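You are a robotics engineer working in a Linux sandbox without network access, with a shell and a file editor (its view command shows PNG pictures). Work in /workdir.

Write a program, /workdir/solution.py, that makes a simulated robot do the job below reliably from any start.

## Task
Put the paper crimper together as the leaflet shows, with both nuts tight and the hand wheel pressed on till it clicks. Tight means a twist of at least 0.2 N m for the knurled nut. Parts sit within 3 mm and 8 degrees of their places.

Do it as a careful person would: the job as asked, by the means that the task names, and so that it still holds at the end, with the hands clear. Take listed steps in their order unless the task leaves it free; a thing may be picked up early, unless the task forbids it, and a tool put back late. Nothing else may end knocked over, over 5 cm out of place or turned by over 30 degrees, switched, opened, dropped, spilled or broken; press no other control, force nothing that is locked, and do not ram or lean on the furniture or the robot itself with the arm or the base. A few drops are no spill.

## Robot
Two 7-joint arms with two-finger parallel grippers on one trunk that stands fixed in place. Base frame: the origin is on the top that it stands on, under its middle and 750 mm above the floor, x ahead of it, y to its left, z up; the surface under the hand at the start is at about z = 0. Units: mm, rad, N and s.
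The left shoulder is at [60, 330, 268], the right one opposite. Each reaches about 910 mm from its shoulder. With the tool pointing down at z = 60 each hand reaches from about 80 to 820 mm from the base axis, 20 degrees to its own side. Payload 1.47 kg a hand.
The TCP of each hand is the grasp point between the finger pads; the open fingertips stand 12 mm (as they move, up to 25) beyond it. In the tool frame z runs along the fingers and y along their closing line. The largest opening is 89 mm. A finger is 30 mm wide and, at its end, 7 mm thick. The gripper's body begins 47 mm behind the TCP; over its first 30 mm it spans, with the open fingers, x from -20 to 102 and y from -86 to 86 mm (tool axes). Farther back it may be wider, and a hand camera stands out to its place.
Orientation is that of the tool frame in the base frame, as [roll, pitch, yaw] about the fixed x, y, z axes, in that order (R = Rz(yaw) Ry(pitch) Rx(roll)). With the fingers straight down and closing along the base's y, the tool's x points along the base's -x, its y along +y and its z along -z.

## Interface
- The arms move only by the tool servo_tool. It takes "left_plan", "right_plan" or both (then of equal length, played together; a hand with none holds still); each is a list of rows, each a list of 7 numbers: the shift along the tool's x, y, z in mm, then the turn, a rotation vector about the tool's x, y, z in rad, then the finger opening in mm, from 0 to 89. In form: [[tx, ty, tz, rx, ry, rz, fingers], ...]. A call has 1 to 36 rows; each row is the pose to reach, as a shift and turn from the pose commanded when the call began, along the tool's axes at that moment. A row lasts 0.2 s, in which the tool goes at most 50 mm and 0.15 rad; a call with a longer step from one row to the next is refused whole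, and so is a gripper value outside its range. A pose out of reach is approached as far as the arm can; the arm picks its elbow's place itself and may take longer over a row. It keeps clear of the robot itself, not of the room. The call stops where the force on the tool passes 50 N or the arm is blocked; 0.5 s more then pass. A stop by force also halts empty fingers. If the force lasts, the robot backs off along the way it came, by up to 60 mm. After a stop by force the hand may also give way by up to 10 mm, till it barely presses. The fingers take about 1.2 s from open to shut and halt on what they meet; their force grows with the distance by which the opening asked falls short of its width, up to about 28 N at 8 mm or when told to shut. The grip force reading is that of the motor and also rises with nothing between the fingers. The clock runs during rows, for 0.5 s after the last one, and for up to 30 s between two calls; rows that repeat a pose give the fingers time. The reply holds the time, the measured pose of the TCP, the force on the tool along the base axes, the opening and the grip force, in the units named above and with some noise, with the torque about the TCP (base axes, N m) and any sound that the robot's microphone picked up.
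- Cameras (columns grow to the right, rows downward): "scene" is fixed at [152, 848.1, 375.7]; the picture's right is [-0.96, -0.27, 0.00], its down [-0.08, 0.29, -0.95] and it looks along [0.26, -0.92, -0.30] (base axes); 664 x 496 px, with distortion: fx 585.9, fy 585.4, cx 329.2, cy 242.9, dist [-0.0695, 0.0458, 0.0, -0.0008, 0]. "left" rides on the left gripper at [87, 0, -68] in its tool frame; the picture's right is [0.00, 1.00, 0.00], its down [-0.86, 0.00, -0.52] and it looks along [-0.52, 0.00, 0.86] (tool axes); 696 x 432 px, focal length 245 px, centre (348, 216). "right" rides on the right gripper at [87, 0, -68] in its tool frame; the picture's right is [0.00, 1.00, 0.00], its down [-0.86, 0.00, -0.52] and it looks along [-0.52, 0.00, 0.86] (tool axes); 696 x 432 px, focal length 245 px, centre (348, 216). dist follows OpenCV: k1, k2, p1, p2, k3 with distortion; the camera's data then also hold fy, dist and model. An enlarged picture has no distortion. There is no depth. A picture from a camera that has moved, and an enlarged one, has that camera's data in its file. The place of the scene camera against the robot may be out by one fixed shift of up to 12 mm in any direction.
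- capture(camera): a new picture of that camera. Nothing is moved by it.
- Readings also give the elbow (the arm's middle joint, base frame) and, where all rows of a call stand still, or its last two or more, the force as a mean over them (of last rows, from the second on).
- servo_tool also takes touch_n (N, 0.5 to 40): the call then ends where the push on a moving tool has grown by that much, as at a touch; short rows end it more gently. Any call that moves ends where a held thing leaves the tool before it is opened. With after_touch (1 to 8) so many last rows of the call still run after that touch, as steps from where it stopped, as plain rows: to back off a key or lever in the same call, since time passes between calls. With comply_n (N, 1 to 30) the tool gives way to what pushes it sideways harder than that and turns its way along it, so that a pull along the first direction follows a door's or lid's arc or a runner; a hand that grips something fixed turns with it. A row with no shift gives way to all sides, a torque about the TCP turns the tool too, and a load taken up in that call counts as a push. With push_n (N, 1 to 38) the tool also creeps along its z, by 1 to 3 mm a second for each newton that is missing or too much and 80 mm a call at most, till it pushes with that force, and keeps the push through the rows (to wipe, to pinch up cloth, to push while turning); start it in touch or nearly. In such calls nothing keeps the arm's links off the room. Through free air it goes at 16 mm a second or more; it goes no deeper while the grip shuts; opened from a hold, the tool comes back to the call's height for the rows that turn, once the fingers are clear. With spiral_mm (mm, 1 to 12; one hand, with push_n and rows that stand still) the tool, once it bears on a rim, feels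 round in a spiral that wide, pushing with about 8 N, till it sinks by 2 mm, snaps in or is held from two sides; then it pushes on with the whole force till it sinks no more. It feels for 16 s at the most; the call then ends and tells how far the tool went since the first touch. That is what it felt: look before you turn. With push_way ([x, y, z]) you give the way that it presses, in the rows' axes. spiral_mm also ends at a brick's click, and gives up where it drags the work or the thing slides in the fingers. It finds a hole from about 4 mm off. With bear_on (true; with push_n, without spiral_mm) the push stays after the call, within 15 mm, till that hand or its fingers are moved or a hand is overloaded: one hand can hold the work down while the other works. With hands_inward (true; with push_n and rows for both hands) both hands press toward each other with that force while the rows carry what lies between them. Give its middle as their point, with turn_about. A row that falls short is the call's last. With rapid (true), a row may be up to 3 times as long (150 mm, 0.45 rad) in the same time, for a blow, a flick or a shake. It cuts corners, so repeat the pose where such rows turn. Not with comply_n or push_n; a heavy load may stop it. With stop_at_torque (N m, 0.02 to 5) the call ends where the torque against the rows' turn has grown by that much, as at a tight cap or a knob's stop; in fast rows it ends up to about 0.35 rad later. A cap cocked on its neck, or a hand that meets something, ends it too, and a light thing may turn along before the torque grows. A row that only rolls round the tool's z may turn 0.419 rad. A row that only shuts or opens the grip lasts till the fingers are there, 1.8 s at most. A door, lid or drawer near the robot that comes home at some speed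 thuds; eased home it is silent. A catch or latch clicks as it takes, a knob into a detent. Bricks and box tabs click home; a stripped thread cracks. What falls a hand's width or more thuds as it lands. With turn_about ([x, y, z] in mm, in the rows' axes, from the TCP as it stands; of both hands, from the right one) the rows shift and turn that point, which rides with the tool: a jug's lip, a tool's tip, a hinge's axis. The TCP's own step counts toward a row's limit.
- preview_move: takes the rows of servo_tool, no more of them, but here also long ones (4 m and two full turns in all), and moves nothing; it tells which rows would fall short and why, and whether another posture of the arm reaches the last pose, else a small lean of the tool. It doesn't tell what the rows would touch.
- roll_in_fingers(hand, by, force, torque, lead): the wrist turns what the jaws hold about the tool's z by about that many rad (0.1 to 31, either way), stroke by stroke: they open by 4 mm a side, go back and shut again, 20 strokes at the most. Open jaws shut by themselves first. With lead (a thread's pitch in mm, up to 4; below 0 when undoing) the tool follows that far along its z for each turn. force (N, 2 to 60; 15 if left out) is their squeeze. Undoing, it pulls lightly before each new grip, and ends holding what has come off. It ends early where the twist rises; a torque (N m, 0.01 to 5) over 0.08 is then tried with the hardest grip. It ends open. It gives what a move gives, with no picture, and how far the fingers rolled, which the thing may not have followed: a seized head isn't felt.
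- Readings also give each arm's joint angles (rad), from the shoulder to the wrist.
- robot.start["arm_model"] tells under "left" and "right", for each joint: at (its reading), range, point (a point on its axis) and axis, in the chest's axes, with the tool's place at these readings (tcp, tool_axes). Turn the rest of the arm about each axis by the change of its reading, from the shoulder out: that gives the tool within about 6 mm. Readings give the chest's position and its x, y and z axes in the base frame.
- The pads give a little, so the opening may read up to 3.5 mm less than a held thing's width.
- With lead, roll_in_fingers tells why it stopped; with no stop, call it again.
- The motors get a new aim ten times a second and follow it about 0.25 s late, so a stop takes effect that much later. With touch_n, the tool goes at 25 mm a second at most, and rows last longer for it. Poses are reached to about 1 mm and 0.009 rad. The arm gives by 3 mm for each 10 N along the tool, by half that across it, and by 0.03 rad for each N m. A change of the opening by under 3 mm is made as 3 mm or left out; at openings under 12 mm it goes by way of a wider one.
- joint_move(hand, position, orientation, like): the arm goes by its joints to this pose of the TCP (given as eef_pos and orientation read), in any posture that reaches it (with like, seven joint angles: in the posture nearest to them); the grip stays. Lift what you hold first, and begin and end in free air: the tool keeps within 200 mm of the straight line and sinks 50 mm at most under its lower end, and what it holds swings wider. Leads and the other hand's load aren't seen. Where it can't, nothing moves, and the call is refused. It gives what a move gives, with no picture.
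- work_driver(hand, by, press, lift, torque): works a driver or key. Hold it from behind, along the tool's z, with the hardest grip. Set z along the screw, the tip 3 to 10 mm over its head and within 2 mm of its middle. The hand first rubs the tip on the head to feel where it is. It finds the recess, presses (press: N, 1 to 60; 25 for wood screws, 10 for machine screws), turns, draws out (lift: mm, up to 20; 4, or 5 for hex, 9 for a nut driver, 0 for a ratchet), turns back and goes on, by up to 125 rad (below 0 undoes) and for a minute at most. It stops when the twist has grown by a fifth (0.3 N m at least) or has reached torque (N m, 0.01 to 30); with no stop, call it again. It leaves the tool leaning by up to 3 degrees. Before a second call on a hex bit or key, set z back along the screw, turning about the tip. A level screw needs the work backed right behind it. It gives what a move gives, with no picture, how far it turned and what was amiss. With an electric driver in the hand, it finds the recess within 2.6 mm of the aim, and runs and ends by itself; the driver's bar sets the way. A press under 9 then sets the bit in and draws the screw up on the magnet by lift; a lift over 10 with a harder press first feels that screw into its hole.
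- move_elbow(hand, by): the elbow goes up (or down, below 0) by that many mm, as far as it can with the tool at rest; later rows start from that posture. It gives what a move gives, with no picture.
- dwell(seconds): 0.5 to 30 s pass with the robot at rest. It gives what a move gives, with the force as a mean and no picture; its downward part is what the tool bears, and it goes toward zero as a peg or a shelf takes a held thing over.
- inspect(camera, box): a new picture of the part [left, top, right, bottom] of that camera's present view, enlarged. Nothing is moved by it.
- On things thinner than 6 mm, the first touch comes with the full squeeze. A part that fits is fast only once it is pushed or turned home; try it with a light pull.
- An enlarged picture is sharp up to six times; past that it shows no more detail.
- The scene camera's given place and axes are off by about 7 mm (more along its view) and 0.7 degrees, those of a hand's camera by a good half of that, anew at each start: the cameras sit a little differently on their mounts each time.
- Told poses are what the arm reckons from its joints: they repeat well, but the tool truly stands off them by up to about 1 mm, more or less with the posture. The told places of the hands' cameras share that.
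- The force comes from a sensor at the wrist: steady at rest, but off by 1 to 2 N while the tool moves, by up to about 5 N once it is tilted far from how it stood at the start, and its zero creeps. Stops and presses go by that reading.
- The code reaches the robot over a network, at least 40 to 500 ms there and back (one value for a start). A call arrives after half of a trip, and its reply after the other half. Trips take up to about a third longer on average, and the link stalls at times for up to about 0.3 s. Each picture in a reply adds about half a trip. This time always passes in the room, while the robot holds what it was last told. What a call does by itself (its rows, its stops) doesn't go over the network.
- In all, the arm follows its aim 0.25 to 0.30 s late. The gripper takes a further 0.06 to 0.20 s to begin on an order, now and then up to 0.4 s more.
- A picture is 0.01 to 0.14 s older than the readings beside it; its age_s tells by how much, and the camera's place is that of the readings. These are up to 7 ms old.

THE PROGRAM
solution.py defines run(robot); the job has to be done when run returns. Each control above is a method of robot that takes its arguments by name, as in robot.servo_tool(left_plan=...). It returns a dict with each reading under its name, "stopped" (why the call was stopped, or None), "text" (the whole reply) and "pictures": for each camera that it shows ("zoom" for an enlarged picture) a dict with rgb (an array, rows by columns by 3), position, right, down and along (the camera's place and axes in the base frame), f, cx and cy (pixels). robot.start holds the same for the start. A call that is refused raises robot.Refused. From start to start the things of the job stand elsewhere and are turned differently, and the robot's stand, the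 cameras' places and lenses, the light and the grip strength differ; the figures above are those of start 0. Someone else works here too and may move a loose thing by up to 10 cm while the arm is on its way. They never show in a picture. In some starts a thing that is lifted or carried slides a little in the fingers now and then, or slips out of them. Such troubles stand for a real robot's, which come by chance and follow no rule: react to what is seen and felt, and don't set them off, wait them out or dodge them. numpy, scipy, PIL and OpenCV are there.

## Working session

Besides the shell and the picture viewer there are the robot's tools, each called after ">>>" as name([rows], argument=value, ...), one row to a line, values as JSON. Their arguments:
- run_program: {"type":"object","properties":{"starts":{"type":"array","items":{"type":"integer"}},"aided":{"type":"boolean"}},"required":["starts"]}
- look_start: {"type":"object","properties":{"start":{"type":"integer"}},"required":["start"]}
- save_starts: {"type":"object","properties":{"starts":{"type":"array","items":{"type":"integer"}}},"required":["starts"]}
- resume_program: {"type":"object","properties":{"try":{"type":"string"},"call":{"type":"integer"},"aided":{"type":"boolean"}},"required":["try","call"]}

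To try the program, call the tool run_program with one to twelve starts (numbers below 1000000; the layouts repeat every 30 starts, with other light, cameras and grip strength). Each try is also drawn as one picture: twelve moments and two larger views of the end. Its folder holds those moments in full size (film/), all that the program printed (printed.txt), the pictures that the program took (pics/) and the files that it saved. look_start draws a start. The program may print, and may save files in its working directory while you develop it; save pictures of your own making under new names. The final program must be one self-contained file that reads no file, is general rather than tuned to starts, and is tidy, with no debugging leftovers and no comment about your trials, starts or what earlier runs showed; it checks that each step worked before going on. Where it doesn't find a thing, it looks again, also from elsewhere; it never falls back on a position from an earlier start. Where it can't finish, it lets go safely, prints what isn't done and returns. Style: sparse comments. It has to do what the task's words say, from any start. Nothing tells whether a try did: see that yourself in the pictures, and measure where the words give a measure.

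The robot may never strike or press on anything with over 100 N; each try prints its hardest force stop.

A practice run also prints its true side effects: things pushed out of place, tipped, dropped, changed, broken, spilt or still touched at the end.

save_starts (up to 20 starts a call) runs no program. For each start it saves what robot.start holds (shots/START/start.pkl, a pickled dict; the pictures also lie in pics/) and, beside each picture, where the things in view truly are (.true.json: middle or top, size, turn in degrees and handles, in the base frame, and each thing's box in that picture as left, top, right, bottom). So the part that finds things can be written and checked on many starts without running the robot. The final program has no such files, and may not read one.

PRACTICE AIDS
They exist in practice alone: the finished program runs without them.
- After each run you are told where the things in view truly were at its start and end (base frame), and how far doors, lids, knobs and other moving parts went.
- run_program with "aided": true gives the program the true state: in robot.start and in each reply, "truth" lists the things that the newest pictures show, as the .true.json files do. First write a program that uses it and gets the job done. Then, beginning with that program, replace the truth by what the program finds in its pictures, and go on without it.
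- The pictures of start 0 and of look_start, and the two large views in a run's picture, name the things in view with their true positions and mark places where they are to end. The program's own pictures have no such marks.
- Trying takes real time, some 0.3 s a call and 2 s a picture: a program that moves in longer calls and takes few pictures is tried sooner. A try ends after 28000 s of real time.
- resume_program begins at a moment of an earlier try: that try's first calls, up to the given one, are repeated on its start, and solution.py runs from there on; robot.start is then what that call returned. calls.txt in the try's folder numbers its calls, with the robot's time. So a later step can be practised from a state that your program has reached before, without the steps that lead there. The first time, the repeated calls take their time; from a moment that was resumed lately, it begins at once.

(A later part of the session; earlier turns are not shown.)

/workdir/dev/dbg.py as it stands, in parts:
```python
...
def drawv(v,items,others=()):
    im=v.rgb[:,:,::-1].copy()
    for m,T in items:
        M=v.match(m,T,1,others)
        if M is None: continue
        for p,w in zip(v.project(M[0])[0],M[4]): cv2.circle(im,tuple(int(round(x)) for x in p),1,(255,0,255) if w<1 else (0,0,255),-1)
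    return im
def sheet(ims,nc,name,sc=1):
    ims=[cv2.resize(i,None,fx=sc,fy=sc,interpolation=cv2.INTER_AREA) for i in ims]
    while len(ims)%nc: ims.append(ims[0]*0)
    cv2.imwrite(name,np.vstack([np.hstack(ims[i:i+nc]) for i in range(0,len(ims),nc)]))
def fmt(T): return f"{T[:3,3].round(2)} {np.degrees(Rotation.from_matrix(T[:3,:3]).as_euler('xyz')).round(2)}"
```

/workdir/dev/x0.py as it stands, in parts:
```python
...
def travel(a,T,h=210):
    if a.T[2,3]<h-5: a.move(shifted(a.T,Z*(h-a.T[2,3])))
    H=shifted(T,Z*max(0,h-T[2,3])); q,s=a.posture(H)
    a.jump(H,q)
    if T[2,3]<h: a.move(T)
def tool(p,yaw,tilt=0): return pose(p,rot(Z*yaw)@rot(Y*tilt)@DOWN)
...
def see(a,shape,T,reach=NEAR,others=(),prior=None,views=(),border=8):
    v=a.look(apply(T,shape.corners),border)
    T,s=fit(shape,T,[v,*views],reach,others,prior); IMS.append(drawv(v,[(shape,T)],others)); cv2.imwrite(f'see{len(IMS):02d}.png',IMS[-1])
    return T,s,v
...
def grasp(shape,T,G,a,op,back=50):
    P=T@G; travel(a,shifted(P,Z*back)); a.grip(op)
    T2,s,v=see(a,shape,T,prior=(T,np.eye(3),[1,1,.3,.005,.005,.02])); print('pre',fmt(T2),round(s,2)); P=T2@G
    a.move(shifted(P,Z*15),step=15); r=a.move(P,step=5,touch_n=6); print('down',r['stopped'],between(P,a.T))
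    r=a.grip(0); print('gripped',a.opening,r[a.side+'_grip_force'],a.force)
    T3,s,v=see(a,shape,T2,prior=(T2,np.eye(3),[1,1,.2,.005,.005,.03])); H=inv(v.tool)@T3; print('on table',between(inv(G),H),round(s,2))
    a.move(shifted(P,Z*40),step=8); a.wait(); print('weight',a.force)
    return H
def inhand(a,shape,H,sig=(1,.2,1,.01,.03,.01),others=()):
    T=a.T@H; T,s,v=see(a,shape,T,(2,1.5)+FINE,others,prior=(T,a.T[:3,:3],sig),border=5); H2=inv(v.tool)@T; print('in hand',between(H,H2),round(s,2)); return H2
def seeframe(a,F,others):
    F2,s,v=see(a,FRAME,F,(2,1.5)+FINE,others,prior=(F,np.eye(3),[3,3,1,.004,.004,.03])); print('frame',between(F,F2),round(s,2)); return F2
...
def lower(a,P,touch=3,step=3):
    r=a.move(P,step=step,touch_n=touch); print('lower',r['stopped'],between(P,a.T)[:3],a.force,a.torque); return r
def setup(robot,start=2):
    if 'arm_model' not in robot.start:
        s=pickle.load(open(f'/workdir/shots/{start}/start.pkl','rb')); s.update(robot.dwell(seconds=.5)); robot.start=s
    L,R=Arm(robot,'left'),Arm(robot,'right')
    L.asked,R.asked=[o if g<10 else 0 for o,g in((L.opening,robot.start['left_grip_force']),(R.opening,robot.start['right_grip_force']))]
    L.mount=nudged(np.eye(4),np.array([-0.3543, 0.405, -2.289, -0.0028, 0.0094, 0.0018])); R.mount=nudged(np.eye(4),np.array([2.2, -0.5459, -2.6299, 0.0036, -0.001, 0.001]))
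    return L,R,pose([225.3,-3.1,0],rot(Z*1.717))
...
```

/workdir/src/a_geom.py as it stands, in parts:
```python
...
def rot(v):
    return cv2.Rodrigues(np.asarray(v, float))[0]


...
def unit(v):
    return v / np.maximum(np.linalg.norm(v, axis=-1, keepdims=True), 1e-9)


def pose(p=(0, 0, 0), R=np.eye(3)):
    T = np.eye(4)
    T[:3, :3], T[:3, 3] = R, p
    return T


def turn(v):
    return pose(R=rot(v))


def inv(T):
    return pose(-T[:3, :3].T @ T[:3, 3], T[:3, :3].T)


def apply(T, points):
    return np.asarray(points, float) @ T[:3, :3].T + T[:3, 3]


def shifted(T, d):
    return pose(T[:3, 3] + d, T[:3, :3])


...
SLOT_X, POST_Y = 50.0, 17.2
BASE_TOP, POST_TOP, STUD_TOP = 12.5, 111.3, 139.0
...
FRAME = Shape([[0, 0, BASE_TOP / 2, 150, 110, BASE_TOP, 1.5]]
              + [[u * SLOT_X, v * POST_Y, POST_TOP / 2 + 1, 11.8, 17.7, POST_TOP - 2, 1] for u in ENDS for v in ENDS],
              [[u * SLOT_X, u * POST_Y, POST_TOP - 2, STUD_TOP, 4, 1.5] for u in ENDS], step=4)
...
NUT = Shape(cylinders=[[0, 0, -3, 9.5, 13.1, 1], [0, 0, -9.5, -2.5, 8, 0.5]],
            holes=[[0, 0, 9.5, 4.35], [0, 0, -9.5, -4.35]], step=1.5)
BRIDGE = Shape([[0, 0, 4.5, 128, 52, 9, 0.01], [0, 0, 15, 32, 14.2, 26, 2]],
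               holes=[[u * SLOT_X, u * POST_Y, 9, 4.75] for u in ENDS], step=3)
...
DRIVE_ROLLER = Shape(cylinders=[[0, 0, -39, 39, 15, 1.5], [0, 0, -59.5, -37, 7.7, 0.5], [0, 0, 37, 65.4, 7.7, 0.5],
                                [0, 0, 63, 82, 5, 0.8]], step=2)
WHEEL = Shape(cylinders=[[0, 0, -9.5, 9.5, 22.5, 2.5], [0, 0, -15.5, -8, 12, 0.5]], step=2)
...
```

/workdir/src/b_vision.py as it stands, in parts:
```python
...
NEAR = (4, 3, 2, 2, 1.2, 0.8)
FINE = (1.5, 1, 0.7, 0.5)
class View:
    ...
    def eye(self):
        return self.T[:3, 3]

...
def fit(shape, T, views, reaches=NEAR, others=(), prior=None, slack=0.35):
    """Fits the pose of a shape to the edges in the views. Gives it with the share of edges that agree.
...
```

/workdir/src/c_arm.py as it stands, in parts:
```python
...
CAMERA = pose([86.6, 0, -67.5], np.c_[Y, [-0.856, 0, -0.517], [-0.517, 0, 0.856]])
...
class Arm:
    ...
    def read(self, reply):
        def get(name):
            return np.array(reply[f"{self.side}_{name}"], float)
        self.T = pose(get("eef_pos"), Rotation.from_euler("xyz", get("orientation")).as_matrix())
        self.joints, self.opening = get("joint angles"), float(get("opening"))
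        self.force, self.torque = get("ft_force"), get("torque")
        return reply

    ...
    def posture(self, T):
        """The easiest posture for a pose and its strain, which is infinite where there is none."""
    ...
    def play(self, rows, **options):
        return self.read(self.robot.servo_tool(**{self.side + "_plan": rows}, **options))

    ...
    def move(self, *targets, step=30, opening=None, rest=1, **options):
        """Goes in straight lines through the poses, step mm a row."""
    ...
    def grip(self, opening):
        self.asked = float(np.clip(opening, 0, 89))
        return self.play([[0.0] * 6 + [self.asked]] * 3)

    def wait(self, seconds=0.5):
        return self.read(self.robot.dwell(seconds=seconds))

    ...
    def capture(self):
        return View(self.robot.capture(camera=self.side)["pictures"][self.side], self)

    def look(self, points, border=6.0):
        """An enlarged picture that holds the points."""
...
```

>>> resume_program(try="runs/013_start2", call=330)

```text
start 2: the program ran to its end; ended at 691 s after 69 calls; force stops 0; side effects: none; picture: runs/014_start2/film.png
truly, at the start (base frame, mm): crimper frame middle [225.0, -3.0, 70.0], turned 98.0 degrees; bearing block middle [335.0, -212.0, 22.0], turned 141.0 degrees; pressure block middle [292.0, -144.0, 22.0], turned -64.0 degrees; bearing block middle [358.0, -419.0, 22.0], turned 160.0 degrees; pressure block middle [285.0, -375.0, 22.0], turned -149.0 degrees; drive roller middle [184.0, 304.0, 23.0], turned 179.0 degrees; top roller middle [274.0, 313.0, 23.0], turned 179.0 degrees; bridge plate middle [189.0, -227.0, 23.0], turned 160.0 degrees; knurled nut middle [186.0, -371.0, 19.0], turned -8.0 degrees; knurled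 nut middle [189.0, -420.0, 19.0], turned 166.0 degrees; hand wheel middle [293.0, 190.0, 22.0], turned -19.0 degrees; glue nozzle middle [480.0, -345.0, 169.0], turned to 120.0 degrees (shut 0.0, open 120.0); glue bottle collar middle [480.0, -345.0, 150.0], turned -128.0 degrees; wide three-petal cone middle [432.0, 96.0, 18.0], its own corners [[397.0, 130.0, 16.0], [405.0, 57.0, 9.0], [423.0, 57.0, 30.0], [458.0, 102.0, 3.0]], 49% lying open; leaflet middle [668.0, 180.0, 133.0], turned -90.0 degrees; narrow three-petal cone middle [429.0, 14.0, 27.0], its own corners [[403.0, 43.0, 2.0], [417.0, -24.0, 2.0], [454.0, -14.0, 2.0], [460.0, 41.0, 1.0]], 67% lying open
truly, at the end (base frame, mm): crimper frame middle [225.0, -3.0, 70.0], turned 98.0 degrees; bearing block middle [233.0, -53.0, 27.0], turned 98.0 degrees; bearing block middle [218.0, 47.0, 27.0], turned -81.0 degrees; pressure block middle [218.0, 47.0, 97.0], turned -82.0 degrees; drive roller middle [224.0, 7.0, 48.0], turned -172.0 degrees; top roller middle [226.0, -3.0, 76.0], turned -172.0 degrees; bridge plate middle [225.0, -2.0, 125.0], turned -81.0 degrees; knurled nut middle [201.0, 44.0, 130.0], turned -120.0 degrees; hand wheel middle [294.0, 190.0, 22.0], turned -19.0 degrees; narrow three-petal cone middle [429.0, 14.0, 27.0], its own corners [[403.0, 43.0, 2.0], [417.0, -24.0, 2.0], [454.0, -14.0, 2.0], [460.0, 41.0, 1.0]], 67% lying open; wide three-petal cone middle [432.0, 96.0, 18.0], its own corners [[397.0, 130.0, 16.0], [405.0, 57.0, 9.0], [423.0, 57.0, 30.0], [458.0, 102.0, 3.0]], 49% lying open; parts board middle [228.0, 279.0, 10.0], turned -91.0 degrees; paper calyx middle [239.0, 501.0, 17.0], its own corners [[217.0, 522.0, 0.0], [212.0, 487.0, 0.0], [244.0, 472.0, 0.0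], [252.0, 528.0, 0.0]], 100% lying open; large paper leaf middle [257.0, 585.0, 3.0], its own corners [[234.0, 592.0, 9.0], [244.0, 552.0, 3.0], [279.0, 576.0, 8.0], [265.0, 627.0, 1.0]], 100% lying open; medium paper leaf middle [205.0, 600.0, 2.0], its own corners [[197.0, 637.0, 1.0], [185.0, 591.0, 8.0], [218.0, 572.0, 3.0], [226.0, 607.0, 8.0]], 100% lying open; small paper leaf middle [308.0, 595.0, 2.0], its own corners [[299.0, 626.0, 1.0], [292.0, 586.0, 7.0], [317.0, 564.0, 0.0], [325.0, 602.0, 7.0]], 100% lying open
truly, parts that move: glue nozzle turns from 0 (shut) to 120 (open) degrees: 120 at the start, 120 to 120 on the way, 120 at the end; thirty second key slides from 0 (shut) to 2 (open) mm: -0 at the start, -0 to -0 on the way, -0 at the end; sixty second key slides from 0 (shut) to 2 (open) mm: -0 at the start, -0 to -0 on the way, -0 at the end

0.19001728487190583
lower stopped in row 5 (right hand): the force on the tool changed by as much as was asked; the commanded pose now lies on the row's line, as far along as the tool got [12.87 -8.54 31.36] [0.5 0.4 0.1] [-0.06  0.09  0.03]
gripped 0.0
in hand [ 0.38 -0.12  0.57 -0.    0.    0.  ] 0.12
lower None [-0.26  0.07 -0.61] [0.5 0.5 0.7] [-0.09  0.04  0.04]
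pre [ 300.1  -300.27   18.51] [-0.01 -0.02  0.05] 0.7
down None [-0.29  0.07 -0.11  0.   -0.   -0.  ]
gripped 26.8 28.0 [0.2 0.7 0.3]
on table [ 0.09  0.14 -0.22 -0.   -0.   -0.  ] 0.82
weight [0.4 0.6 0. ]
in hand [-0.08 -0.26  0.01  0.   -0.   -0.  ] 0.61
in hand [ 0.26  0.17 -0.18  0.    0.    0.  ] 0.78
frame [-0.04  0.38  0.28 -0.   -0.   -0.  ] 0.59
149 [ 49.95  17.39 149.14] [ 0.03 -0.2  44.88] [ 0.6  0.6 -0.2] [-0.1  0.1  0. ] None
148 [ 50.03  17.28 147.94] [ 0.03 -0.2  44.88] [ 0.5  0.4 -0.1] [-0.09  0.05  0.  ] None
147 [ 49.96  17.49 146.64] [ 0.03 -0.2  44.88] [ 0.7  0.4 -0.1] [-0.08  0.11  0.01] None
146 [ 49.95  17.4  146.64] [ 0.03 -0.2  44.88] [ 0.7  0.4 -0.1] [-0.08  0.11  0.01] None
145 [ 50.02  17.18 145.04] [ 0.03 -0.2  44.88] [ 0.4  0.6 -0.1] [-0.11  0.06  0.01] None
144 [ 50.16  17.47 143.74] [ 0.03 -0.2  44.88] [0.6 0.6 0. ] [-0.09  0.1   0.  ] None
143 [ 50.09  17.68 142.64] [ 0.03 -0.2  44.88] [ 0.6  0.2 -0.3] [-0.04  0.1  -0.01] None
142 [ 50.09  17.68 142.74] [ 0.03 -0.2  44.88] [ 0.5  0.2 -0.3] [-0.04  0.1  -0.01] None
time_s: 582.6 | right_eef_pos: [201.0, 43.9, 159.5] | right_orientation: [3.136, -0.007, -1.529] | right_ft_force: [0.5, 0.5, 0.4] | right_mean force: [0.41, 0.49, 0.41] | right_torque: [-0.07, 0.09, 0.0] | right_opening: 40.4 | right_grip_force: 0.1 | fingers rolled: 19.722 | strokes: 7
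[ 49.19  17.44 136.84] [ -0.35  -0.38 174.09]
time_s: 644.2 | right_eef_pos: [201.3, 44.5, 156.7] | right_orientation: [3.126, 0.0, -2.238] | right_ft_force: [0.1, 0.5, 0.1] | right_mean force: [0.18, 0.57, -0.21] | right_torque: [-0.07, 0.03, 0.0] | right_opening: 39.6 | right_grip_force: 0.0 | fingers rolled: 16.406 | strokes: 6
[ 50.26  17.3  134.04] [ -0.92  -0.   133.47]
time_s: 690.9 | right_eef_pos: [201.0, 44.8, 155.2] | right_orientation: [-3.135, -0.009, 1.237] | right_ft_force: [0.0, 0.3, 0.3] | right_mean force: [0.03, 0.27, 0.29] | right_torque: [-0.05, 0.02, 0.0] | right_opening: 39.6 | right_grip_force: 0.0 | fingers rolled: 6.859 | strokes: 5 | stopped: the twist at the wrist rose to the torque asked for
[ 50.93  16.96 132.54] [  0.41  -0.52 -27.43]
```

```bash
cd /workdir; cat runs/014_start2/printed.txt; tail -12 runs/014_start2/calls.txt
```

```text
located [ 185.77 -371.25   18.59] [-1.97  0.43 65.43] 0.6
0.5154204602524021
lower None [-0.5  -0.12 -0.  ] [0.6 0.5 0.6] [-0.09  0.05  0.04]
gripped 26.4
in hand [-0.6   0.15 -0.14 -0.    0.   -0.  ] 0.73
lower None [0.07 0.13 0.09] [0.5 0.3 0.6] [-0.04  0.07  0.02]
located [ 188.37 -420.49   17.83] [-2.52  0.65 56.18] 0.56
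0.19001728487190583
lower stopped in row 5 (right hand): the force on the tool changed by as much as was asked; the commanded pose now lies on the row's line, as far along as the tool got [12.87 -8.54 31.36] [0.5 0.4 0.1] [-0.06  0.09  0.03]
gripped 0.0
in hand [ 0.38 -0.12  0.57 -0.    0.    0.  ] 0.12
lower None [-0.26  0.07 -0.61] [0.5 0.5 0.7] [-0.09  0.04  0.04]
pre [ 300.1  -300.27   18.51] [-0.01 -0.02  0.05] 0.7
down None [-0.29  0.07 -0.11  0.   -0.   -0.  ]
gripped 26.8 28.0 [0.2 0.7 0.3]
on table [ 0.09  0.14 -0.22 -0.   -0.   -0.  ] 0.82
weight [0.4 0.6 0. ]
in hand [-0.08 -0.26  0.01  0.   -0.   -0.  ] 0.61
in hand [ 0.26  0.17 -0.18  0.    0.    0.  ] 0.78
frame [-0.04  0.38  0.28 -0.   -0.   -0.  ] 0.59
149 [ 49.95  17.39 149.14] [ 0.03 -0.2  44.88] [ 0.6  0.6 -0.2] [-0.1  0.1  0. ] None
148 [ 50.03  17.28 147.94] [ 0.03 -0.2  44.88] [ 0.5  0.4 -0.1] [-0.09  0.05  0.  ] None
147 [ 49.96  17.49 146.64] [ 0.03 -0.2  44.88] [ 0.7  0.4 -0.1] [-0.08  0.11  0.01] None
146 [ 49.95  17.4  146.64] [ 0.03 -0.2  44.88] [ 0.7  0.4 -0.1] [-0.08  0.11  0.01] None
145 [ 50.02  17.18 145.04] [ 0.03 -0.2  44.88] [ 0.4  0.6 -0.1] [-0.11  0.06  0.01] None
144 [ 50.16  17.47 143.74] [ 0.03 -0.2  44.88] [0.6 0.6 0. ] [-0.09  0.1   0.  ] None
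143 [ 50.09  17.68 142.64] [ 0.03 -0.2  44.88] [ 0.6  0.2 -0.3] [-0.04  0.1  -0.01] None
142 [ 50.09  17.68 142.74] [ 0.03 -0.2  44.88] [ 0.5  0.2 -0.3] [-0.04  0.1  -0.01] None
time_s: 582.6 | right_eef_pos: [201.0, 43.9, 159.5] | right_orientation: [3.136, -0.007, -1.529] | right_ft_force: [0.5, 0.5, 0.4] | right_mean force: [0.41, 0.49, 0.41] | right_torque: [-0.07, 0.09, 0.0] | right_opening: 40.4 | right_grip_force: 0.1 | fingers rolled: 19.722 | strokes: 7
[ 49.19  17.44 136.84] [ -0.35  -0.38 174.09]
time_s: 644.2 | right_eef_pos: [201.3, 44.5, 156.7] | right_orientation: [3.126, 0.0, -2.238] | right_ft_force: [0.1, 0.5, 0.1] | right_mean force: [0.18, 0.57, -0.21] | right_torque: [-0.07, 0.03, 0.0] | right_opening: 39.6 | right_grip_force: 0.0 | fingers rolled: 16.406 | strokes: 6
[ 50.26  17.3  134.04] [ -0.92  -0.   133.47]
time_s: 690.9 | right_eef_pos: [201.0, 44.8, 155.2] | right_orientation: [-3.135, -0.009, 1.237] | right_ft_force: [0.0, 0.3, 0.3] | right_mean force: [0.03, 0.27, 0.29] | right_torque: [-0.05, 0.02, 0.0] | right_opening: 39.6 | right_grip_force: 0.0 | fingers rolled: 6.859 | strokes: 5 | stopped: the twist at the wrist rose to the torque asked for
[ 50.93  16.96 132.54] [  0.41  -0.52 -27.43]
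388 513.1 s servo_tool
389 514.3 s servo_tool
390 515.5 s servo_tool
391 516.7 s servo_tool
392 517.9 s servo_tool
393 518.0 s inspect
394 582.6 s roll_in_fingers
395 582.7 s inspect
396 644.2 s roll_in_fingers
397 644.3 s inspect
398 690.9 s roll_in_fingers
399 691.0 s inspect
```

```bash
cd /workdir; cp dev/e1.py dev/e1_nut.py; cat >> dev/x0.py <<'E'
def brief(r,side='right'):
    return ' | '.join(l for l in r['text'].split('\n') if not l.startswith(('left' if side=='right' else 'right','chest')) and 'joint' not in l and 'elbow' not in l)
E
cat > dev/e1.py <<'E'
def run(robot):
    L,R,F=setup(robot)
    c=[186,-371,18.5]; T=pose(c)
    out=np.arctan2(c[1]+330,c[0]-60)
    G=tool([0,0,4],out+np.pi,-.45)@pose([0,0,-24])
    travel(R,T@G@pose([0,0,-60]),150); R.grip(40); R.move(T@G,step=10); R.grip(0); print('gripped',R.opening)
    R.move(shifted(R.aim,[25,0,50]))
    S=pose([300,-300,18.5]); R.move(shifted(S@G,Z*30)); R.move(S@G,step=8); R.grip(40); R.move(shifted(R.aim,Z*60))
    G=tool([0,0,-2],np.pi,0)@pose([0,0,-24.8])
    H=grasp(NUT,S,G,R,42); H=inhand(R,NUT,H); H=pose(H[:3,3],inv(G)[:3,:3])
    def at(z,yaw=2.5): return pose(apply(F,[50,POST_Y,z]),rot(Z*yaw))@inv(H)
    travel(R,at(175)); H2=inhand(R,NUT,H); H[:3,3]=H2[:3,3]
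    F=seeframe(R,F,[(NUT,R.T@H),(BRIDGE,F@pose([0,0,POST_TOP]))])
    R.move(at(152),step=10)
    for z in(144,142,141,140,139,138,137,136):
        r=R.move(at(z),rest=2); print(z,fmt(inv(F)@R.T@H),R.force,R.torque,r['stopped'])
        if R.force[2]>4: break
    R.look(apply(F,[[50,POST_Y,120],[50,POST_Y,165]]),15)
    print(r['text'].split('allow')[-1][:60],R.joints)
    def spin(a,dz,n,o): return [[0.,0.,dz*k/n,0.,0.,a*k/n,o] for k in range(1,n+1)]
    R.grip(36); a=-2.7-R.joints[6]*R.mirror[6]
    R.read(robot.servo_tool(right_plan=spin(.4,0,2,36.))); print('sign',R.joints); R.read(robot.servo_tool(right_plan=spin(-.4,0,2,36.)))
    import re
    r=robot.dwell(seconds=.5); lim=[float(x) for x in re.findall(r"right joints allow.*\[(.*),(.*)\]",r['text'])[0]]; print(lim)
    a=lim[1]+.15; r=R.play(spin(a,0,int(-a/.4)+1,36.)); print(R.joints,r['time_s'])
    for i in range(9):
        R.grip(0); A=5.3
        r=R.play(spin(A,A/6.283*1.25,13,0.),stop_at_torque=.15); print(i,brief(r),R.joints[6],fmt(inv(F)@R.T@H))
        if r['stopped']: break
        r=R.play([[0.]*6+[36.]]+spin(-A,0,13,36.)); print('back',r['time_s'],R.joints[6],r['stopped'])
        if i%2==0: print(fmt(inv(F)@see(R,NUT,R.T@H,others=[(FRAME,F)])[0]))
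    r=R.read(robot.roll_in_fingers(hand='right',by=6,force=15,lead=1.25,torque=.35)); R.aim=R.T; R.asked=40; print(brief(r))
    R.move(shifted(R.aim,Z*70)); travel(R,tool([250,-450,300],3.14-.5))
    T=pose([294,190,24.5]); vs=[]
    for p,yaw in(([330,190,190],3.0),([300,230,190],-2)):
        travel(L,tool(p,yaw,0),190); L.grip(70); vs.append(L.look(apply(T,WHEEL.corners),10))
    T,s=fit(WHEEL,T,vs,NEAR+FINE,prior=(T,np.eye(3),[5,5,1,.005,.005,.01])); print('wheel',fmt(T),s)
    G=tool([0,0,0],np.pi,.5)@pose([0,0,-19]); P=T@G; print('cam',apply(P,CAMERA[:3,3]),L.posture(P)[1])
    travel(L,P@pose([0,0,-60]),150); L.grip(62); L.move(P,step=8); L.grip(0); print('gripped',L.opening,L.force)
    H=inv(L.T)@T; L.move(shifted(P,Z*60),step=10); L.wait(); print(L.force)
    H=inhand(L,WHEEL,H,(1,.3,1,.01,.03,.01))
    up=unit(H[:3,2]); b=unit(np.cross(Y,up)); b=b if b[2]<0 else -b; H=pose(H[:3,3],np.c_[b,np.cross(up,b),up])
    def atw(x): return F@pose([x,0,47.5],np.c_[Z,-Y,X])@inv(H)
    print(fmt(atw(120)),L.posture(atw(120))[1])
    travel(L,atw(125),200); L.look(apply(F,[[40,0,48],[135,0,48]]),20); L.capture()
    R.move(R.aim)
E
sh dev/mk
```

```text
(no output)
```

>>> resume_program(try="runs/013_start2", call=330)

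```text
start 2: the program crashed; ended at 490 s after 41 calls; force stops 0; side effects: none; picture: runs/015_start2/film.png
truly, at the start (base frame, mm): crimper frame middle [225.0, -3.0, 70.0], turned 98.0 degrees; bearing block middle [335.0, -212.0, 22.0], turned 141.0 degrees; pressure block middle [292.0, -144.0, 22.0], turned -64.0 degrees; bearing block middle [358.0, -419.0, 22.0], turned 160.0 degrees; pressure block middle [285.0, -375.0, 22.0], turned -149.0 degrees; drive roller middle [184.0, 304.0, 23.0], turned 179.0 degrees; top roller middle [274.0, 313.0, 23.0], turned 179.0 degrees; bridge plate middle [189.0, -227.0, 23.0], turned 160.0 degrees; knurled nut middle [186.0, -371.0, 19.0], turned -8.0 degrees; knurled nut middle [189.0, -420.0, 19.0], turned 166.0 degrees; hand wheel middle [293.0, 190.0, 22.0], turned -19.0 degrees; glue nozzle middle [480.0, -345.0, 169.0], turned to 120.0 degrees (shut 0.0, open 120.0); glue bottle collar middle [480.0, -345.0, 150.0], turned -128.0 degrees; wide three-petal cone middle [432.0, 96.0, 18.0], its own corners [[397.0, 130.0, 16.0], [405.0, 57.0, 9.0], [423.0, 57.0, 30.0], [458.0, 102.0, 3.0]], 49% lying open; leaflet middle [668.0, 180.0, 133.0], turned -90.0 degrees; narrow three-petal cone middle [429.0, 14.0, 27.0], its own corners [[403.0, 43.0, 2.0], [417.0, -24.0, 2.0], [454.0, -14.0, 2.0], [460.0, 41.0, 1.0]], 67% lying open
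truly, at the end (base frame, mm): crimper frame middle [225.0, -3.0, 70.0], turned 99.0 degrees; bearing block middle [233.0, -53.0, 27.0], turned 99.0 degrees; bearing block middle [217.0, 47.0, 27.0], turned -81.0 degrees; pressure block middle [217.0, 46.0, 97.0], turned -81.0 degrees; drive roller middle [224.0, 7.0, 48.0], turned -171.0 degrees; top roller middle [225.0, -3.0, 76.0], turned -171.0 degrees; bridge plate middle [225.0, -2.0, 125.0], turned -81.0 degrees; knurled nut middle [200.0, 44.0, 137.0], turned 135.0 degrees; knurled nut middle [189.0, -420.0, 19.0], turned 166.0 degrees; hand wheel middle [294.0, 190.0, 22.0], turned -19.0 degrees; narrow three-petal cone middle [429.0, 14.0, 27.0], its own corners [[403.0, 43.0, 2.0], [417.0, -24.0, 2.0], [454.0, -14.0, 2.0], [460.0, 41.0, 1.0]], 67% lying open; wide three-petal cone middle [432.0, 96.0, 18.0], its own corners [[397.0, 130.0, 16.0], [405.0, 57.0, 9.0], [423.0, 57.0, 30.0], [458.0, 102.0, 3.0]], 49% lying open; parts board middle [228.0, 279.0, 10.0], turned -91.0 degrees; paper calyx middle [239.0, 501.0, 17.0], its own corners [[217.0, 522.0, 0.0], [212.0, 487.0, 0.0], [244.0, 472.0, 0.0], [252.0, 528.0, 0.0]], 100% lying open; large paper leaf middle [257.0, 585.0, 3.0], its own corners [[234.0, 592.0, 9.0], [244.0, 552.0, 3.0], [279.0, 576.0, 8.0], [265.0, 627.0, 1.0]], 100% lying open; medium paper leaf middle [205.0, 600.0, 2.0], its own corners [[197.0, 637.0, 1.0], [185.0, 591.0, 8.0], [218.0, 572.0, 3.0], [226.0, 607.0, 8.0]], 100% lying open
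truly, parts that move: glue nozzle turns from 0 (shut) to 120 (open) degrees: 120 at the start, 120 to 120 on the way, 120 at the end
gripped 26.4
pre [ 298.64 -299.88   18.61] [-0.01 -0.03  0.06] 0.7
down None [-0.33 -0.42 -0.21  0.01  0.   -0.  ]
gripped 26.8 27.9 [0.5 0.4 0.4]
on table [-0.07  0.16  0.2  -0.01  0.   -0.  ] 0.79
weight [ 0.3  0.2 -0.2]
in hand [-0.04 -0.06 -0.07  0.   -0.   -0.  ] 0.64
in hand [ 0.7   0.14 -0.6  -0.    0.    0.  ] 0.79
frame [-0.01  0.27  0.25 -0.   -0.   -0.  ] 0.59
144 [ 49.81  17.58 143.55] [-0.09  0.09 44.97] [ 0.6  0.3 -0.2] [-0.04  0.07  0.  ] None
142 [ 50.13  17.64 142.25] [-0.09  0.09 44.97] [ 0.5  0.5 -0.3] [-0.07  0.09  0.  ] None
141 [ 49.93  17.67 140.85] [-0.09  0.09 44.97] [0.4 0.5 0. ] [-0.06  0.04  0.  ] None
140 [ 49.7   17.61 139.75] [-0.03  0.09 44.97] [ 0.2  0.2 -0.1] [-0.03  0.03  0.  ] None
139 [ 50.1   17.39 138.05] [-0.03 -0.03 44.97] [ 0.5  1.1 -1.8] [-0.06  0.08 -0.01] None
138 [ 50.1   17.39 138.05] [-0.03 -0.03 44.97] [0.2 0.1 0.1] [-0.09  0.08 -0.01] None
137 [ 50.07  17.36 138.05] [-0.03  0.09 44.97] [-0.1 -0.6  2.9] [-0.11  0.1  -0.01] None
136 [ 50.1   17.39 138.05] [-0.03 -0.03 44.97] [-0.5 -1.9  4.9] [-0.13  0.11  0.  ] None
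 a turn about the tool's z of: [4.363, -1.745]
chest positio [ 1.1  -0.14  0.11  2.4   0.02  0.88 -1.31]
sign [ 1.06 -0.14  0.14  2.41  0.02  0.87 -0.91]
Traceback (most recent call last):
  File "solution.py", line 535, in run
    r=robot.dwell(seconds=.5); lim=[float(x) for x in re.findall(r"right joints allow.*\[(.*),(.*)\]",r['text'])[0]]; print(lim)
                                                      ~~~~~~~~~~~~~~~~~~~~~~~~~~~~~~~~~~~~~~~~~~~~~~~~~~~~~~~~~~^^^
IndexError: list index out of range
```

```bash
cd /workdir; cut -c1-420 runs/015_start2/printed.txt | sed 's/right_//g' | head -40; tail -3 runs/015_start2/calls.txt; ls runs/015_start2/pics
```

```text
gripped 26.4
pre [ 298.64 -299.88   18.61] [-0.01 -0.03  0.06] 0.7
down None [-0.33 -0.42 -0.21  0.01  0.   -0.  ]
gripped 26.8 27.9 [0.5 0.4 0.4]
on table [-0.07  0.16  0.2  -0.01  0.   -0.  ] 0.79
weight [ 0.3  0.2 -0.2]
in hand [-0.04 -0.06 -0.07  0.   -0.   -0.  ] 0.64
in hand [ 0.7   0.14 -0.6  -0.    0.    0.  ] 0.79
frame [-0.01  0.27  0.25 -0.   -0.   -0.  ] 0.59
144 [ 49.81  17.58 143.55] [-0.09  0.09 44.97] [ 0.6  0.3 -0.2] [-0.04  0.07  0.  ] None
142 [ 50.13  17.64 142.25] [-0.09  0.09 44.97] [ 0.5  0.5 -0.3] [-0.07  0.09  0.  ] None
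141 [ 49.93  17.67 140.85] [-0.09  0.09 44.97] [0.4 0.5 0. ] [-0.06  0.04  0.  ] None
140 [ 49.7   17.61 139.75] [-0.03  0.09 44.97] [ 0.2  0.2 -0.1] [-0.03  0.03  0.  ] None
139 [ 50.1   17.39 138.05] [-0.03 -0.03 44.97] [ 0.5  1.1 -1.8] [-0.06  0.08 -0.01] None
138 [ 50.1   17.39 138.05] [-0.03 -0.03 44.97] [0.2 0.1 0.1] [-0.09  0.08 -0.01] None
137 [ 50.07  17.36 138.05] [-0.03  0.09 44.97] [-0.1 -0.6  2.9] [-0.11  0.1  -0.01] None
136 [ 50.1   17.39 138.05] [-0.03 -0.03 44.97] [-0.5 -1.9  4.9] [-0.13  0.11  0.  ] None
 a turn about the tool's z of: [4.363, -1.745]
chest positio [ 1.1  -0.14  0.11  2.4   0.02  0.88 -1.31]
sign [ 1.06 -0.14  0.14  2.41  0.02  0.87 -0.91]
Traceback (most recent call last):
  File "solution.py", line 535, in run
    r=robot.dwell(seconds=.5); lim=[float(x) for x in re.findall(r"right joints allow.*\[(.*),(.*)\]",r['text'])[0]]; print(lim)
                                                      ~~~~~~~~~~~~~~~~~~~~~~~~~~~~~~~~~~~~~~~~~~~~~~~~~~~~~~~~~~^^^
IndexError: list index out of range
369 487.6 s servo_tool
370 488.6 s servo_tool
371 489.6 s dwell
378_zoom.json
378_zoom.png
394_zoom.json
394_zoom.png
398_zoom.json
398_zoom.png
401_zoom.json
401_zoom.png
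405_zoom.json
405_zoom.png
406_zoom.json
406_zoom.png
417_zoom.json
417_zoom.png
```

```bash
cd /workdir; python - <<'E'
s=open('dev/e1.py').read()
a=s.index("    R.grip(36); a=-2.7"); b=s.index("    for i in range(9):")
s=s[:a]+"    R.grip(36); a=-2.65-R.joints[6]; r=R.play(spin(a,0,int(abs(a)/.4)+1,36.)); print(R.joints,r['time_s'])\n"+s[b:]
s=s.replace("for z in(144,142,141,140,139,138,137,136):","for z in(142,139,137):")
open('dev/e1.py','w').write(s)
E
sh dev/mk
```

```text
(no output)
```

>>> resume_program(try="runs/013_start2", call=330)

```text
start 2: the program ran to its end; ended at 590 s after 84 calls; force stops 0; side effects: none; picture: runs/016_start2/film.png
truly, at the start (base frame, mm): crimper frame middle [225.0, -3.0, 70.0], turned 98.0 degrees; bearing block middle [335.0, -212.0, 22.0], turned 141.0 degrees; pressure block middle [292.0, -144.0, 22.0], turned -64.0 degrees; bearing block middle [358.0, -419.0, 22.0], turned 160.0 degrees; pressure block middle [285.0, -375.0, 22.0], turned -149.0 degrees; drive roller middle [184.0, 304.0, 23.0], turned 179.0 degrees; top roller middle [274.0, 313.0, 23.0], turned 179.0 degrees; bridge plate middle [189.0, -227.0, 23.0], turned 160.0 degrees; knurled nut middle [186.0, -371.0, 19.0], turned -8.0 degrees; knurled nut middle [189.0, -420.0, 19.0], turned 166.0 degrees; hand wheel middle [293.0, 190.0, 22.0], turned -19.0 degrees; glue nozzle middle [480.0, -345.0, 169.0], turned to 120.0 degrees (shut 0.0, open 120.0); glue bottle collar middle [480.0, -345.0, 150.0], turned -128.0 degrees; wide three-petal cone middle [432.0, 96.0, 18.0], its own corners [[397.0, 130.0, 16.0], [405.0, 57.0, 9.0], [423.0, 57.0, 30.0], [458.0, 102.0, 3.0]], 49% lying open; leaflet middle [668.0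, 180.0, 133.0], turned -90.0 degrees; narrow three-petal cone middle [429.0, 14.0, 27.0], its own corners [[403.0, 43.0, 2.0], [417.0, -24.0, 2.0], [454.0, -14.0, 2.0], [460.0, 41.0, 1.0]], 67% lying open
truly, at the end (base frame, mm): crimper frame middle [225.0, -3.0, 70.0], turned 98.0 degrees; bearing block middle [233.0, -53.0, 27.0], turned 98.0 degrees; pressure block middle [233.0, -52.0, 97.0], turned -81.0 degrees; bearing block middle [218.0, 47.0, 27.0], turned -81.0 degrees; pressure block middle [218.0, 47.0, 97.0], turned -82.0 degrees; drive roller middle [224.0, 7.0, 48.0], turned -172.0 degrees; top roller middle [226.0, -3.0, 76.0], turned -172.0 degrees; bridge plate middle [225.0, -2.0, 125.0], turned -81.0 degrees; knurled nut middle [201.0, 44.0, 130.0], turned 103.0 degrees; knurled nut middle [189.0, -420.0, 19.0], turned 166.0 degrees; hand wheel middle [294.0, 190.0, 22.0], turned -19.0 degrees; parts board middle [228.0, 279.0, 10.0], turned -91.0 degrees; thirty second key middle [207.0, -559.0, 99.0], slid to -0.0 (shut 0.0, open 2.0); sixty second key middle [207.0, -589.0, 99.0], slid to -0.0 (shut 0.0, open 2.0); wide three-petal cone middle [432.0, 96.0, 18.0], its own corners [[397.0, 130.0, 16.0], [405.0, 57.0, 9.0], [423.0, 57.0, 30.0], [458.0, 102.0, 3.0]], 49% lying open; nail lamp middle [248.0, -564.0, 50.0], turned -90.0 degrees
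truly, parts that move: glue nozzle turns from 0 (shut) to 120 (open) degrees: 120 at the start, 120 to 120 on the way, 120 at the end; thirty second key slides from 0 (shut) to 2 (open) mm: -0 at the start, -0 to -0 on the way, -0 at the end; sixty second key slides from 0 (shut) to 2 (open) mm: -0 at the start, -0 to -0 on the way, -0 at the end
 right_orientation: [-3.139, 0.005, -1.45] | right_ft_force: [-1.7, 3.2, 0.4] | right_torque: [0.0, 0.05, 0.03] | right_opening: 26.4 | right_grip_force: 27.9 2.604 [ 49.71  17.62 133.7 ] [  0.13   0.3  178.6 ]
back 507.8 -2.658 None
[ 49.77  18.38 135.52] [ 0.74 -0.44 69.75]
3 time_s: 512.8 | right_eef_pos: [200.8, 44.1, 155.1] | right_orientation: [3.142, -0.003, -1.445] | right_ft_force: [-2.9, 1.1, 1.0] | right_torque: [-0.08, 0.08, 0.03] | right_opening: 26.0 | right_grip_force: 27.9 2.608 [ 49.23  17.62 132.6 ] [  0.01  -0.16 178.89]
back 516.6 -2.655 None
4 time_s: 521.8 | right_eef_pos: [200.9, 44.4, 154.2] | right_orientation: [3.14, 0.002, -1.45] | right_ft_force: [-1.7, 3.6, 0.5] | right_torque: [0.02, 0.08, 0.03] | right_opening: 26.4 | right_grip_force: 27.9 2.595 [ 49.62  17.52 131.7 ] [ -0.11   0.13 178.6 ]
back 526.0 -2.667 None
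[ 49.61  18.92 133.98] [ 0.62 -1.07 84.02]
5 time_s: 531.0 | right_eef_pos: [201.0, 44.1, 152.9] | right_orientation: [-3.142, 0.001, -1.447] | right_ft_force: [-2.5, 0.8, 1.6] | right_torque: [-0.06, 0.08, 0.03] | right_opening: 26.4 | right_grip_force: 28.4 2.587 [ 49.29  17.44 130.4 ] [ -0.04   0.07 178.77]
back 534.6 -2.667 None
6 time_s: 539.7 | right_eef_pos: [200.7, 44.1, 152.0] | right_orientation: [-3.141, 0.0, -1.449] | right_ft_force: [-2.5, 0.0, 1.2] | right_torque: [0.02, 0.03, 0.01] | right_opening: 26.8 | right_grip_force: 27.8 2.588 [ 49.31  17.71 129.5 ] [  0.02   0.02 178.66]
back 543.5 -2.66 None
[ 49.25  18.61 131.97] [ -0.32  -1.18 135.37]
7 time_s: 547.0 | right_eef_pos: [202.5, 43.4, 151.5] | right_orientation: [3.14, 0.002, 2.679] | right_ft_force: [0.9, 0.0, 0.9] | right_torque: [-0.04, 0.06, -0.06] | right_opening: 26.0 | right_grip_force: 28.3 | stopped in row 5 (right hand): the torque grew by the amount asked; the commanded pose is now the measured one -1.494 [ 49.51  16.18 129.  ] [-0.09  0.09 55.17]
time_s: 558.8 | right_eef_pos: [202.9, 42.9, 151.1] | right_orientation: [3.142, 0.004, 2.545] | right_ft_force: [0.2, 0.5, 0.2] | right_mean force: [0.26, 0.4, 0.18] | right_torque: [-0.09, 0.05, -0.01] | right_opening: 39.6 | right_grip_force: 0.0 | fingers rolled: 0.017 | strokes: 2 | stopped: the twist at the wrist rose to the torque asked for
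wheel [295.18 189.22  23.99] [ 0.01  0.   -0.01] 0.39077122145723064
cam [329.72 189.2  141.42] inf
gripped 0.0 [-0.3  0.   0.5]
[-0.4  0.4  0. ]
in hand [-0.94 -1.09 -1.05 -0.    0.   -0.  ] 0.08
[201.89 183.15  73.72] [179.96  61.92  97.96] inf
```

```bash
cd /workdir; cut -c1-420 runs/016_start2/printed.txt | sed 's/right_//g' | sed -n 10,36p; tail -3 runs/016_start2/calls.txt; ls runs/016_start2/pics | grep png
```

```text
142 [ 49.38  17.39 142.2 ] [-0.2   0.09 44.8 ] [ 0.6  0.7 -0.6] [-0.04  0.09  0.  ] None
139 [ 49.68  17.35 138.9 ] [-0.2   0.09 44.8 ] [0.4 0.4 0. ] [-0.07  0.08 -0.01] None
137 [ 50.03  16.99 137.8 ] [-0.2   0.09 44.8 ] [0.2 1.3 2.2] [-0.08  0.04 -0.01] None
 a turn about the tool's z of: [4.363, -1.745]
chest positio [ 1.11 -0.15  0.1   2.41  0.01  0.88 -1.3 ]
[ 1.18 -0.14  0.03  2.41  0.    0.88 -2.65] 481.6
0 time_s: 486.6 | eef_pos: [200.7, 44.4, 158.2] | orientation: [-3.14, 0.003, -1.443] | ft_force: [-1.2, 2.9, 0.3] | torque: [-0.07, 0.06, 0.01] | opening: 26.8 | grip_force: 27.9 2.59 [ 49.67  17.64 135.7 ] [  0.07   0.19 179.  ]
back 490.2 -2.646 None
[ 49.19  19.3  138.77] [ 1.23 -1.87 96.56]
1 time_s: 495.4 | eef_pos: [200.6, 44.5, 157.2] | orientation: [3.138, 0.005, -1.448] | ft_force: [-1.7, 2.6, 0.4] | torque: [-0.01, 0.06, 0.01] | opening: 26.8 | grip_force: 28.2 2.597 [ 49.83  17.84 134.7 ] [ -0.22   0.3  178.71]
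back 499.2 -2.646 None
2 time_s: 504.0 | eef_pos: [200.7, 44.4, 156.2] | orientation: [-3.139, 0.005, -1.45] | ft_force: [-1.7, 3.2, 0.4] | torque: [0.0, 0.05, 0.03] | opening: 26.4 | grip_force: 27.9 2.604 [ 49.71  17.62 133.7 ] [  0.13   0.3  178.6 ]
back 507.8 -2.658 None
[ 49.77  18.38 135.52] [ 0.74 -0.44 69.75]
3 time_s: 512.8 | eef_pos: [200.8, 44.1, 155.1] | orientation: [3.142, -0.003, -1.445] | ft_force: [-2.9, 1.1, 1.0] | torque: [-0.08, 0.08, 0.03] | opening: 26.0 | grip_force: 27.9 2.608 [ 49.23  17.62 132.6 ] [  0.01  -0.16 178.89]
back 516.6 -2.655 None
4 time_s: 521.8 | eef_pos: [200.9, 44.4, 154.2] | orientation: [3.14, 0.002, -1.45] | ft_force: [-1.7, 3.6, 0.5] | torque: [0.02, 0.08, 0.03] | opening: 26.4 | grip_force: 27.9 2.595 [ 49.62  17.52 131.7 ] [ -0.11   0.13 178.6 ]
back 526.0 -2.667 None
[ 49.61  18.92 133.98] [ 0.62 -1.07 84.02]
5 time_s: 531.0 | eef_pos: [201.0, 44.1, 152.9] | orientation: [-3.142, 0.001, -1.447] | ft_force: [-2.5, 0.8, 1.6] | torque: [-0.06, 0.08, 0.03] | opening: 26.4 | grip_force: 28.4 2.587 [ 49.29  17.44 130.4 ] [ -0.04   0.07 178.77]
back 534.6 -2.667 None
6 time_s: 539.7 | eef_pos: [200.7, 44.1, 152.0] | orientation: [-3.141, 0.0, -1.449] | ft_force: [-2.5, 0.0, 1.2] | torque: [0.02, 0.03, 0.01] | opening: 26.8 | grip_force: 27.8 2.588 [ 49.31  17.71 129.5 ] [  0.02   0.02 178.66]
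back 543.5 -2.66 None
[ 49.25  18.61 131.97] [ -0.32  -1.18 135.37]
7 time_s: 547.0 | eef_pos: [202.5, 43.4, 151.5] | orientation: [3.14, 0.002, 2.679] | ft_force: [0.9, 0.0, 0.9] | torque: [-0.04, 0.06, -0.06] | opening: 26.0 | grip_force: 28.3 | stopped in row 5 (right hand): the torque grew by the amount asked; the commanded pose is now the measured one -1.494 [ 49.51  16.18 129.  ] [-0.09  0.09 55.17]
time_s: 558.8 | eef_pos: [202.9, 42.9, 151.1] | orientation: [3.142, 0.004, 2.545] | ft_force: [0.2, 0.5, 0.2] | mean force: [0.26, 0.4, 0.18] | torque: [-0.09, 0.05, -0.01] | opening: 39.6 | grip_force: 0.0 | fingers rolled: 0.017 | strokes: 2 | stopped: the twist at the wrist rose to the torque asked for
wheel [295.18 189.22  23.99] [ 0.01  0.   -0.01] 0.39077122145723064
412 589.0 s inspect
413 589.1 s capture
414 590.2 s servo_tool
378_zoom.png
394_zoom.png
398_zoom.png
401_zoom.png
405_zoom.png
406_zoom.png
411_zoom.png
418_zoom.png
425_zoom.png
433_zoom.png
441_zoom.png
449_zoom.png
452_zoom.png
461_zoom.png
465_zoom.png
466_left.png
```

```bash
cd /workdir; cp dev/e1.py dev/e1_nut2.py; cat > dev/e1.py <<'E'
def run(robot):
    L,R,F=setup(robot)
    travel(R,tool([250,-450,300],3.14-.5))
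    T=pose([294,190,24.5]); vs=[]
    for p,yaw in(([330,190,190],3.0),([300,230,190],-2),([300,160,160],1.5)):
        travel(L,tool(p,yaw,0),190); L.grip(70); vs.append(L.look(apply(T,WHEEL.corners),10))
        pickle.dump((vs[-1].rgb,vs[-1].told,vs[-1].f,vs[-1].centre),open(f'wh{len(vs)}.pk','wb'))
    T,s=fit(WHEEL,T,vs,NEAR+FINE,prior=(T,np.eye(3),[5,5,1,.005,.005,.01])); print('wheel',fmt(T),s)
    sheet([drawv(v,[(WHEEL,T)]) for v in vs],2,'wh.png')
    G=tool([0,0,0],0,-.5)@pose([0,0,-19])
    yaw=min(np.arange(0,6.3,.3),key=lambda a:L.posture(T@turn(Z*a)@G)[1]+.3*abs(a-1.57)); T=T@turn(Z*yaw)
    P=T@G; print('cam',yaw,apply(P,CAMERA[:3,3]),L.posture(P)[1])
    travel(L,P@pose([0,0,-60]),150); L.grip(62); lower(L,P,6,8); L.grip(0); print('gripped',L.opening,L.force)
    H=inv(L.T)@T; L.move(shifted(P,Z*60),step=10); L.wait(); print(L.force)
    H2=inhand(L,WHEEL,H,(1,.3,1,.01,.03,.01)); v=L.look(apply(L.T@H,WHEEL.corners)); pickle.dump((v.rgb,v.told,v.f,v.centre),open(f'wh4.pk','wb'))
    def atw(x,k): return F@pose([x,0,47.5],np.c_[Z,-Y,X])@turn(Z*k)@inv(H)
    k=max((0,np.pi),key=lambda k:-atw(120,k)[2,2]); print(fmt(atw(120,k)),L.posture(atw(120,k))[1])
    travel(L,atw(110,k),200); v=L.look(apply(F,[[40,0,48],[135,0,48]]),20); cv2.imwrite('w1.png',drawv(v,[(WHEEL,L.T@H),(DRIVE_ROLLER,F@pose([0,0,47.5],np.c_[Y,Z,X]))])); L.capture()
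    c=apply(F,[95,0,48])
    P=min([tool(c+[dx,-40,130],a,t) for dx in(120,160) for a in np.arange(0,6.3,.4) for t in(0,.4)],key=lambda P:R.posture(P)[1]*.1-unit(c-apply(P,CAMERA[:3,3]))@(P@CAMERA)[:3,2])
    travel(R,P,260); v=R.look(apply(F,[[40,0,48],[135,0,48]]),20); cv2.imwrite('w2.png',drawv(v,[(WHEEL,L.T@H),(DRIVE_ROLLER,F@pose([0,0,47.5],np.c_[Y,Z,X]))]))
    for x in range(100,72,-2):
        r=L.move(atw(x,k),rest=2); print(x,fmt(inv(F)@L.T@H),F[:3,:3].T@L.force,L.torque,r['stopped'],[l for l in r['text'].split('\n') if 'sound' in l or 'click' in l],[k for k in r if 'sound' in k])
        if x%4==0: R.look(apply(F,[[40,0,48],[135,0,48]]),20)
    L.grip(62); L.move(L.aim@pose([0,0,-60])); R.look(apply(F,[[40,0,48],[135,0,48]]),20)
E
sh dev/mk
```

```text
(no output)
```

>>> resume_program(try="runs/013_start2", call=330)

```text
start 2: the program crashed; ended at 469 s after 22 calls; force stops 0; side effects: crimp wheel is still touched; picture: runs/017_start2/film.png
truly, at the start (base frame, mm): crimper frame middle [225.0, -3.0, 70.0], turned 98.0 degrees; bearing block middle [335.0, -212.0, 22.0], turned 141.0 degrees; pressure block middle [292.0, -144.0, 22.0], turned -64.0 degrees; bearing block middle [358.0, -419.0, 22.0], turned 160.0 degrees; pressure block middle [285.0, -375.0, 22.0], turned -149.0 degrees; drive roller middle [184.0, 304.0, 23.0], turned 179.0 degrees; top roller middle [274.0, 313.0, 23.0], turned 179.0 degrees; bridge plate middle [189.0, -227.0, 23.0], turned 160.0 degrees; knurled nut middle [186.0, -371.0, 19.0], turned -8.0 degrees; knurled nut middle [189.0, -420.0, 19.0], turned 166.0 degrees; hand wheel middle [293.0, 190.0, 22.0], turned -19.0 degrees; glue nozzle middle [480.0, -345.0, 169.0], turned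 to 120.0 degrees (shut 0.0, open 120.0); glue bottle collar middle [480.0, -345.0, 150.0], turned -128.0 degrees; wide three-petal cone middle [432.0, 96.0, 18.0], its own corners [[397.0, 130.0, 16.0], [405.0, 57.0, 9.0], [423.0, 57.0, 30.0], [458.0, 102.0, 3.0]], 49% lying open; leaflet middle [668.0, 180.0, 133.0], turned -90.0 degrees; narrow three-petal cone middle [429.0, 14.0, 27.0], its own corners [[403.0, 43.0, 2.0], [417.0, -24.0, 2.0], [454.0, -14.0, 2.0], [460.0, 41.0, 1.0]], 67% lying open
truly, at the end (base frame, mm): crimper frame middle [225.0, -3.0, 70.0], turned 98.0 degrees; bearing block middle [233.0, -53.0, 27.0], turned 98.0 degrees; pressure block middle [233.0, -53.0, 97.0], turned -81.0 degrees; bearing block middle [218.0, 47.0, 27.0], turned -81.0 degrees; pressure block middle [218.0, 47.0, 97.0], turned -82.0 degrees; drive roller middle [224.0, 7.0, 48.0], turned -172.0 degrees; top roller middle [226.0, -3.0, 76.0], turned -172.0 degrees; bridge plate middle [225.0, -2.0, 125.0], turned -81.0 degrees; knurled nut middle [186.0, -371.0, 19.0], turned -8.0 degrees; knurled nut middle [189.0, -420.0, 19.0], turned 166.0 degrees; hand wheel middle [295.0, 190.0, 181.0], turned -19.0 degrees; parts board middle [228.0, 279.0, 10.0], turned -91.0 degrees; thirty second key middle [207.0, -559.0, 99.0], slid to -0.0 (shut 0.0, open 2.0); wide three-petal cone middle [432.0, 96.0, 18.0], its own corners [[397.0, 130.0, 16.0], [405.0, 57.0, 9.0], [423.0, 57.0, 30.0], [458.0, 102.0, 3.0]], 49% lying open; sixty second key middle [207.0, -589.0, 99.0], slid to -0.0 (shut 0.0, open 2.0); nail lamp middle [248.0, -564.0, 50.0], turned -90.0 degrees
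truly, parts that move: glue nozzle turns from 0 (shut) to 120 (open) degrees: 120 at the start, 120 to 120 on the way, 120 at the end; thirty second key slides from 0 (shut) to 2 (open) mm: -0 at the start, -0 to -0 on the way, -0 at the end; sixty second key slides from 0 (shut) to 2 (open) mm: -0 at the start, -0 to -0 on the way, -0 at the end
wheel [295.33 188.96  23.79] [-0.    0.   -0.01] 0.3685601851437734
cam 1.5 [287.    71.79  58.19] 0.009913718797297228
lower None [0.01 0.13 0.14] [-0.9 -0.1  1. ] [-0.02 -0.09 -0.04]
gripped 44.4 [-0.7 -0.1  1. ]
[-0.8  0.1  0.2]
in hand [-1.4   0.87 -0.03  0.   -0.   -0.  ] 0.63
[205.47 132.27  56.47] [179.63 -61.18 -81.12] inf
Traceback (most recent call last):
  File "solution.py", line 529, in run
    travel(L,atw(110,k),200); v=L.look(apply(F,[[40,0,48],[135,0,48]]),20); cv2.imwrite('w1.png',drawv(v,[(WHEEL,L.T@H),(DRIVE_ROLLER,F@pose([0,0,47.5],np.c_[Y,Z,X]))])); L.capture()
    ~~~~~~^^^^^^^^^^^^^^^^^^
  File "solution.py", line 453, in travel
    a.jump(H,q)
    ~~~~~~^^^^^
  File "solution.py", line 414, in jump
    self.read(self.robot.joint_move(hand=self.side, position=T[:3, 3].tolist(),
              ~~~~~~~~~~~~~~~~~~~~~^^^^^^^^^^^^^^^^^^^^^^^^^^^^^^^^^^^^^^^^^^^^
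Refused: it found no way there; nothing moved
```

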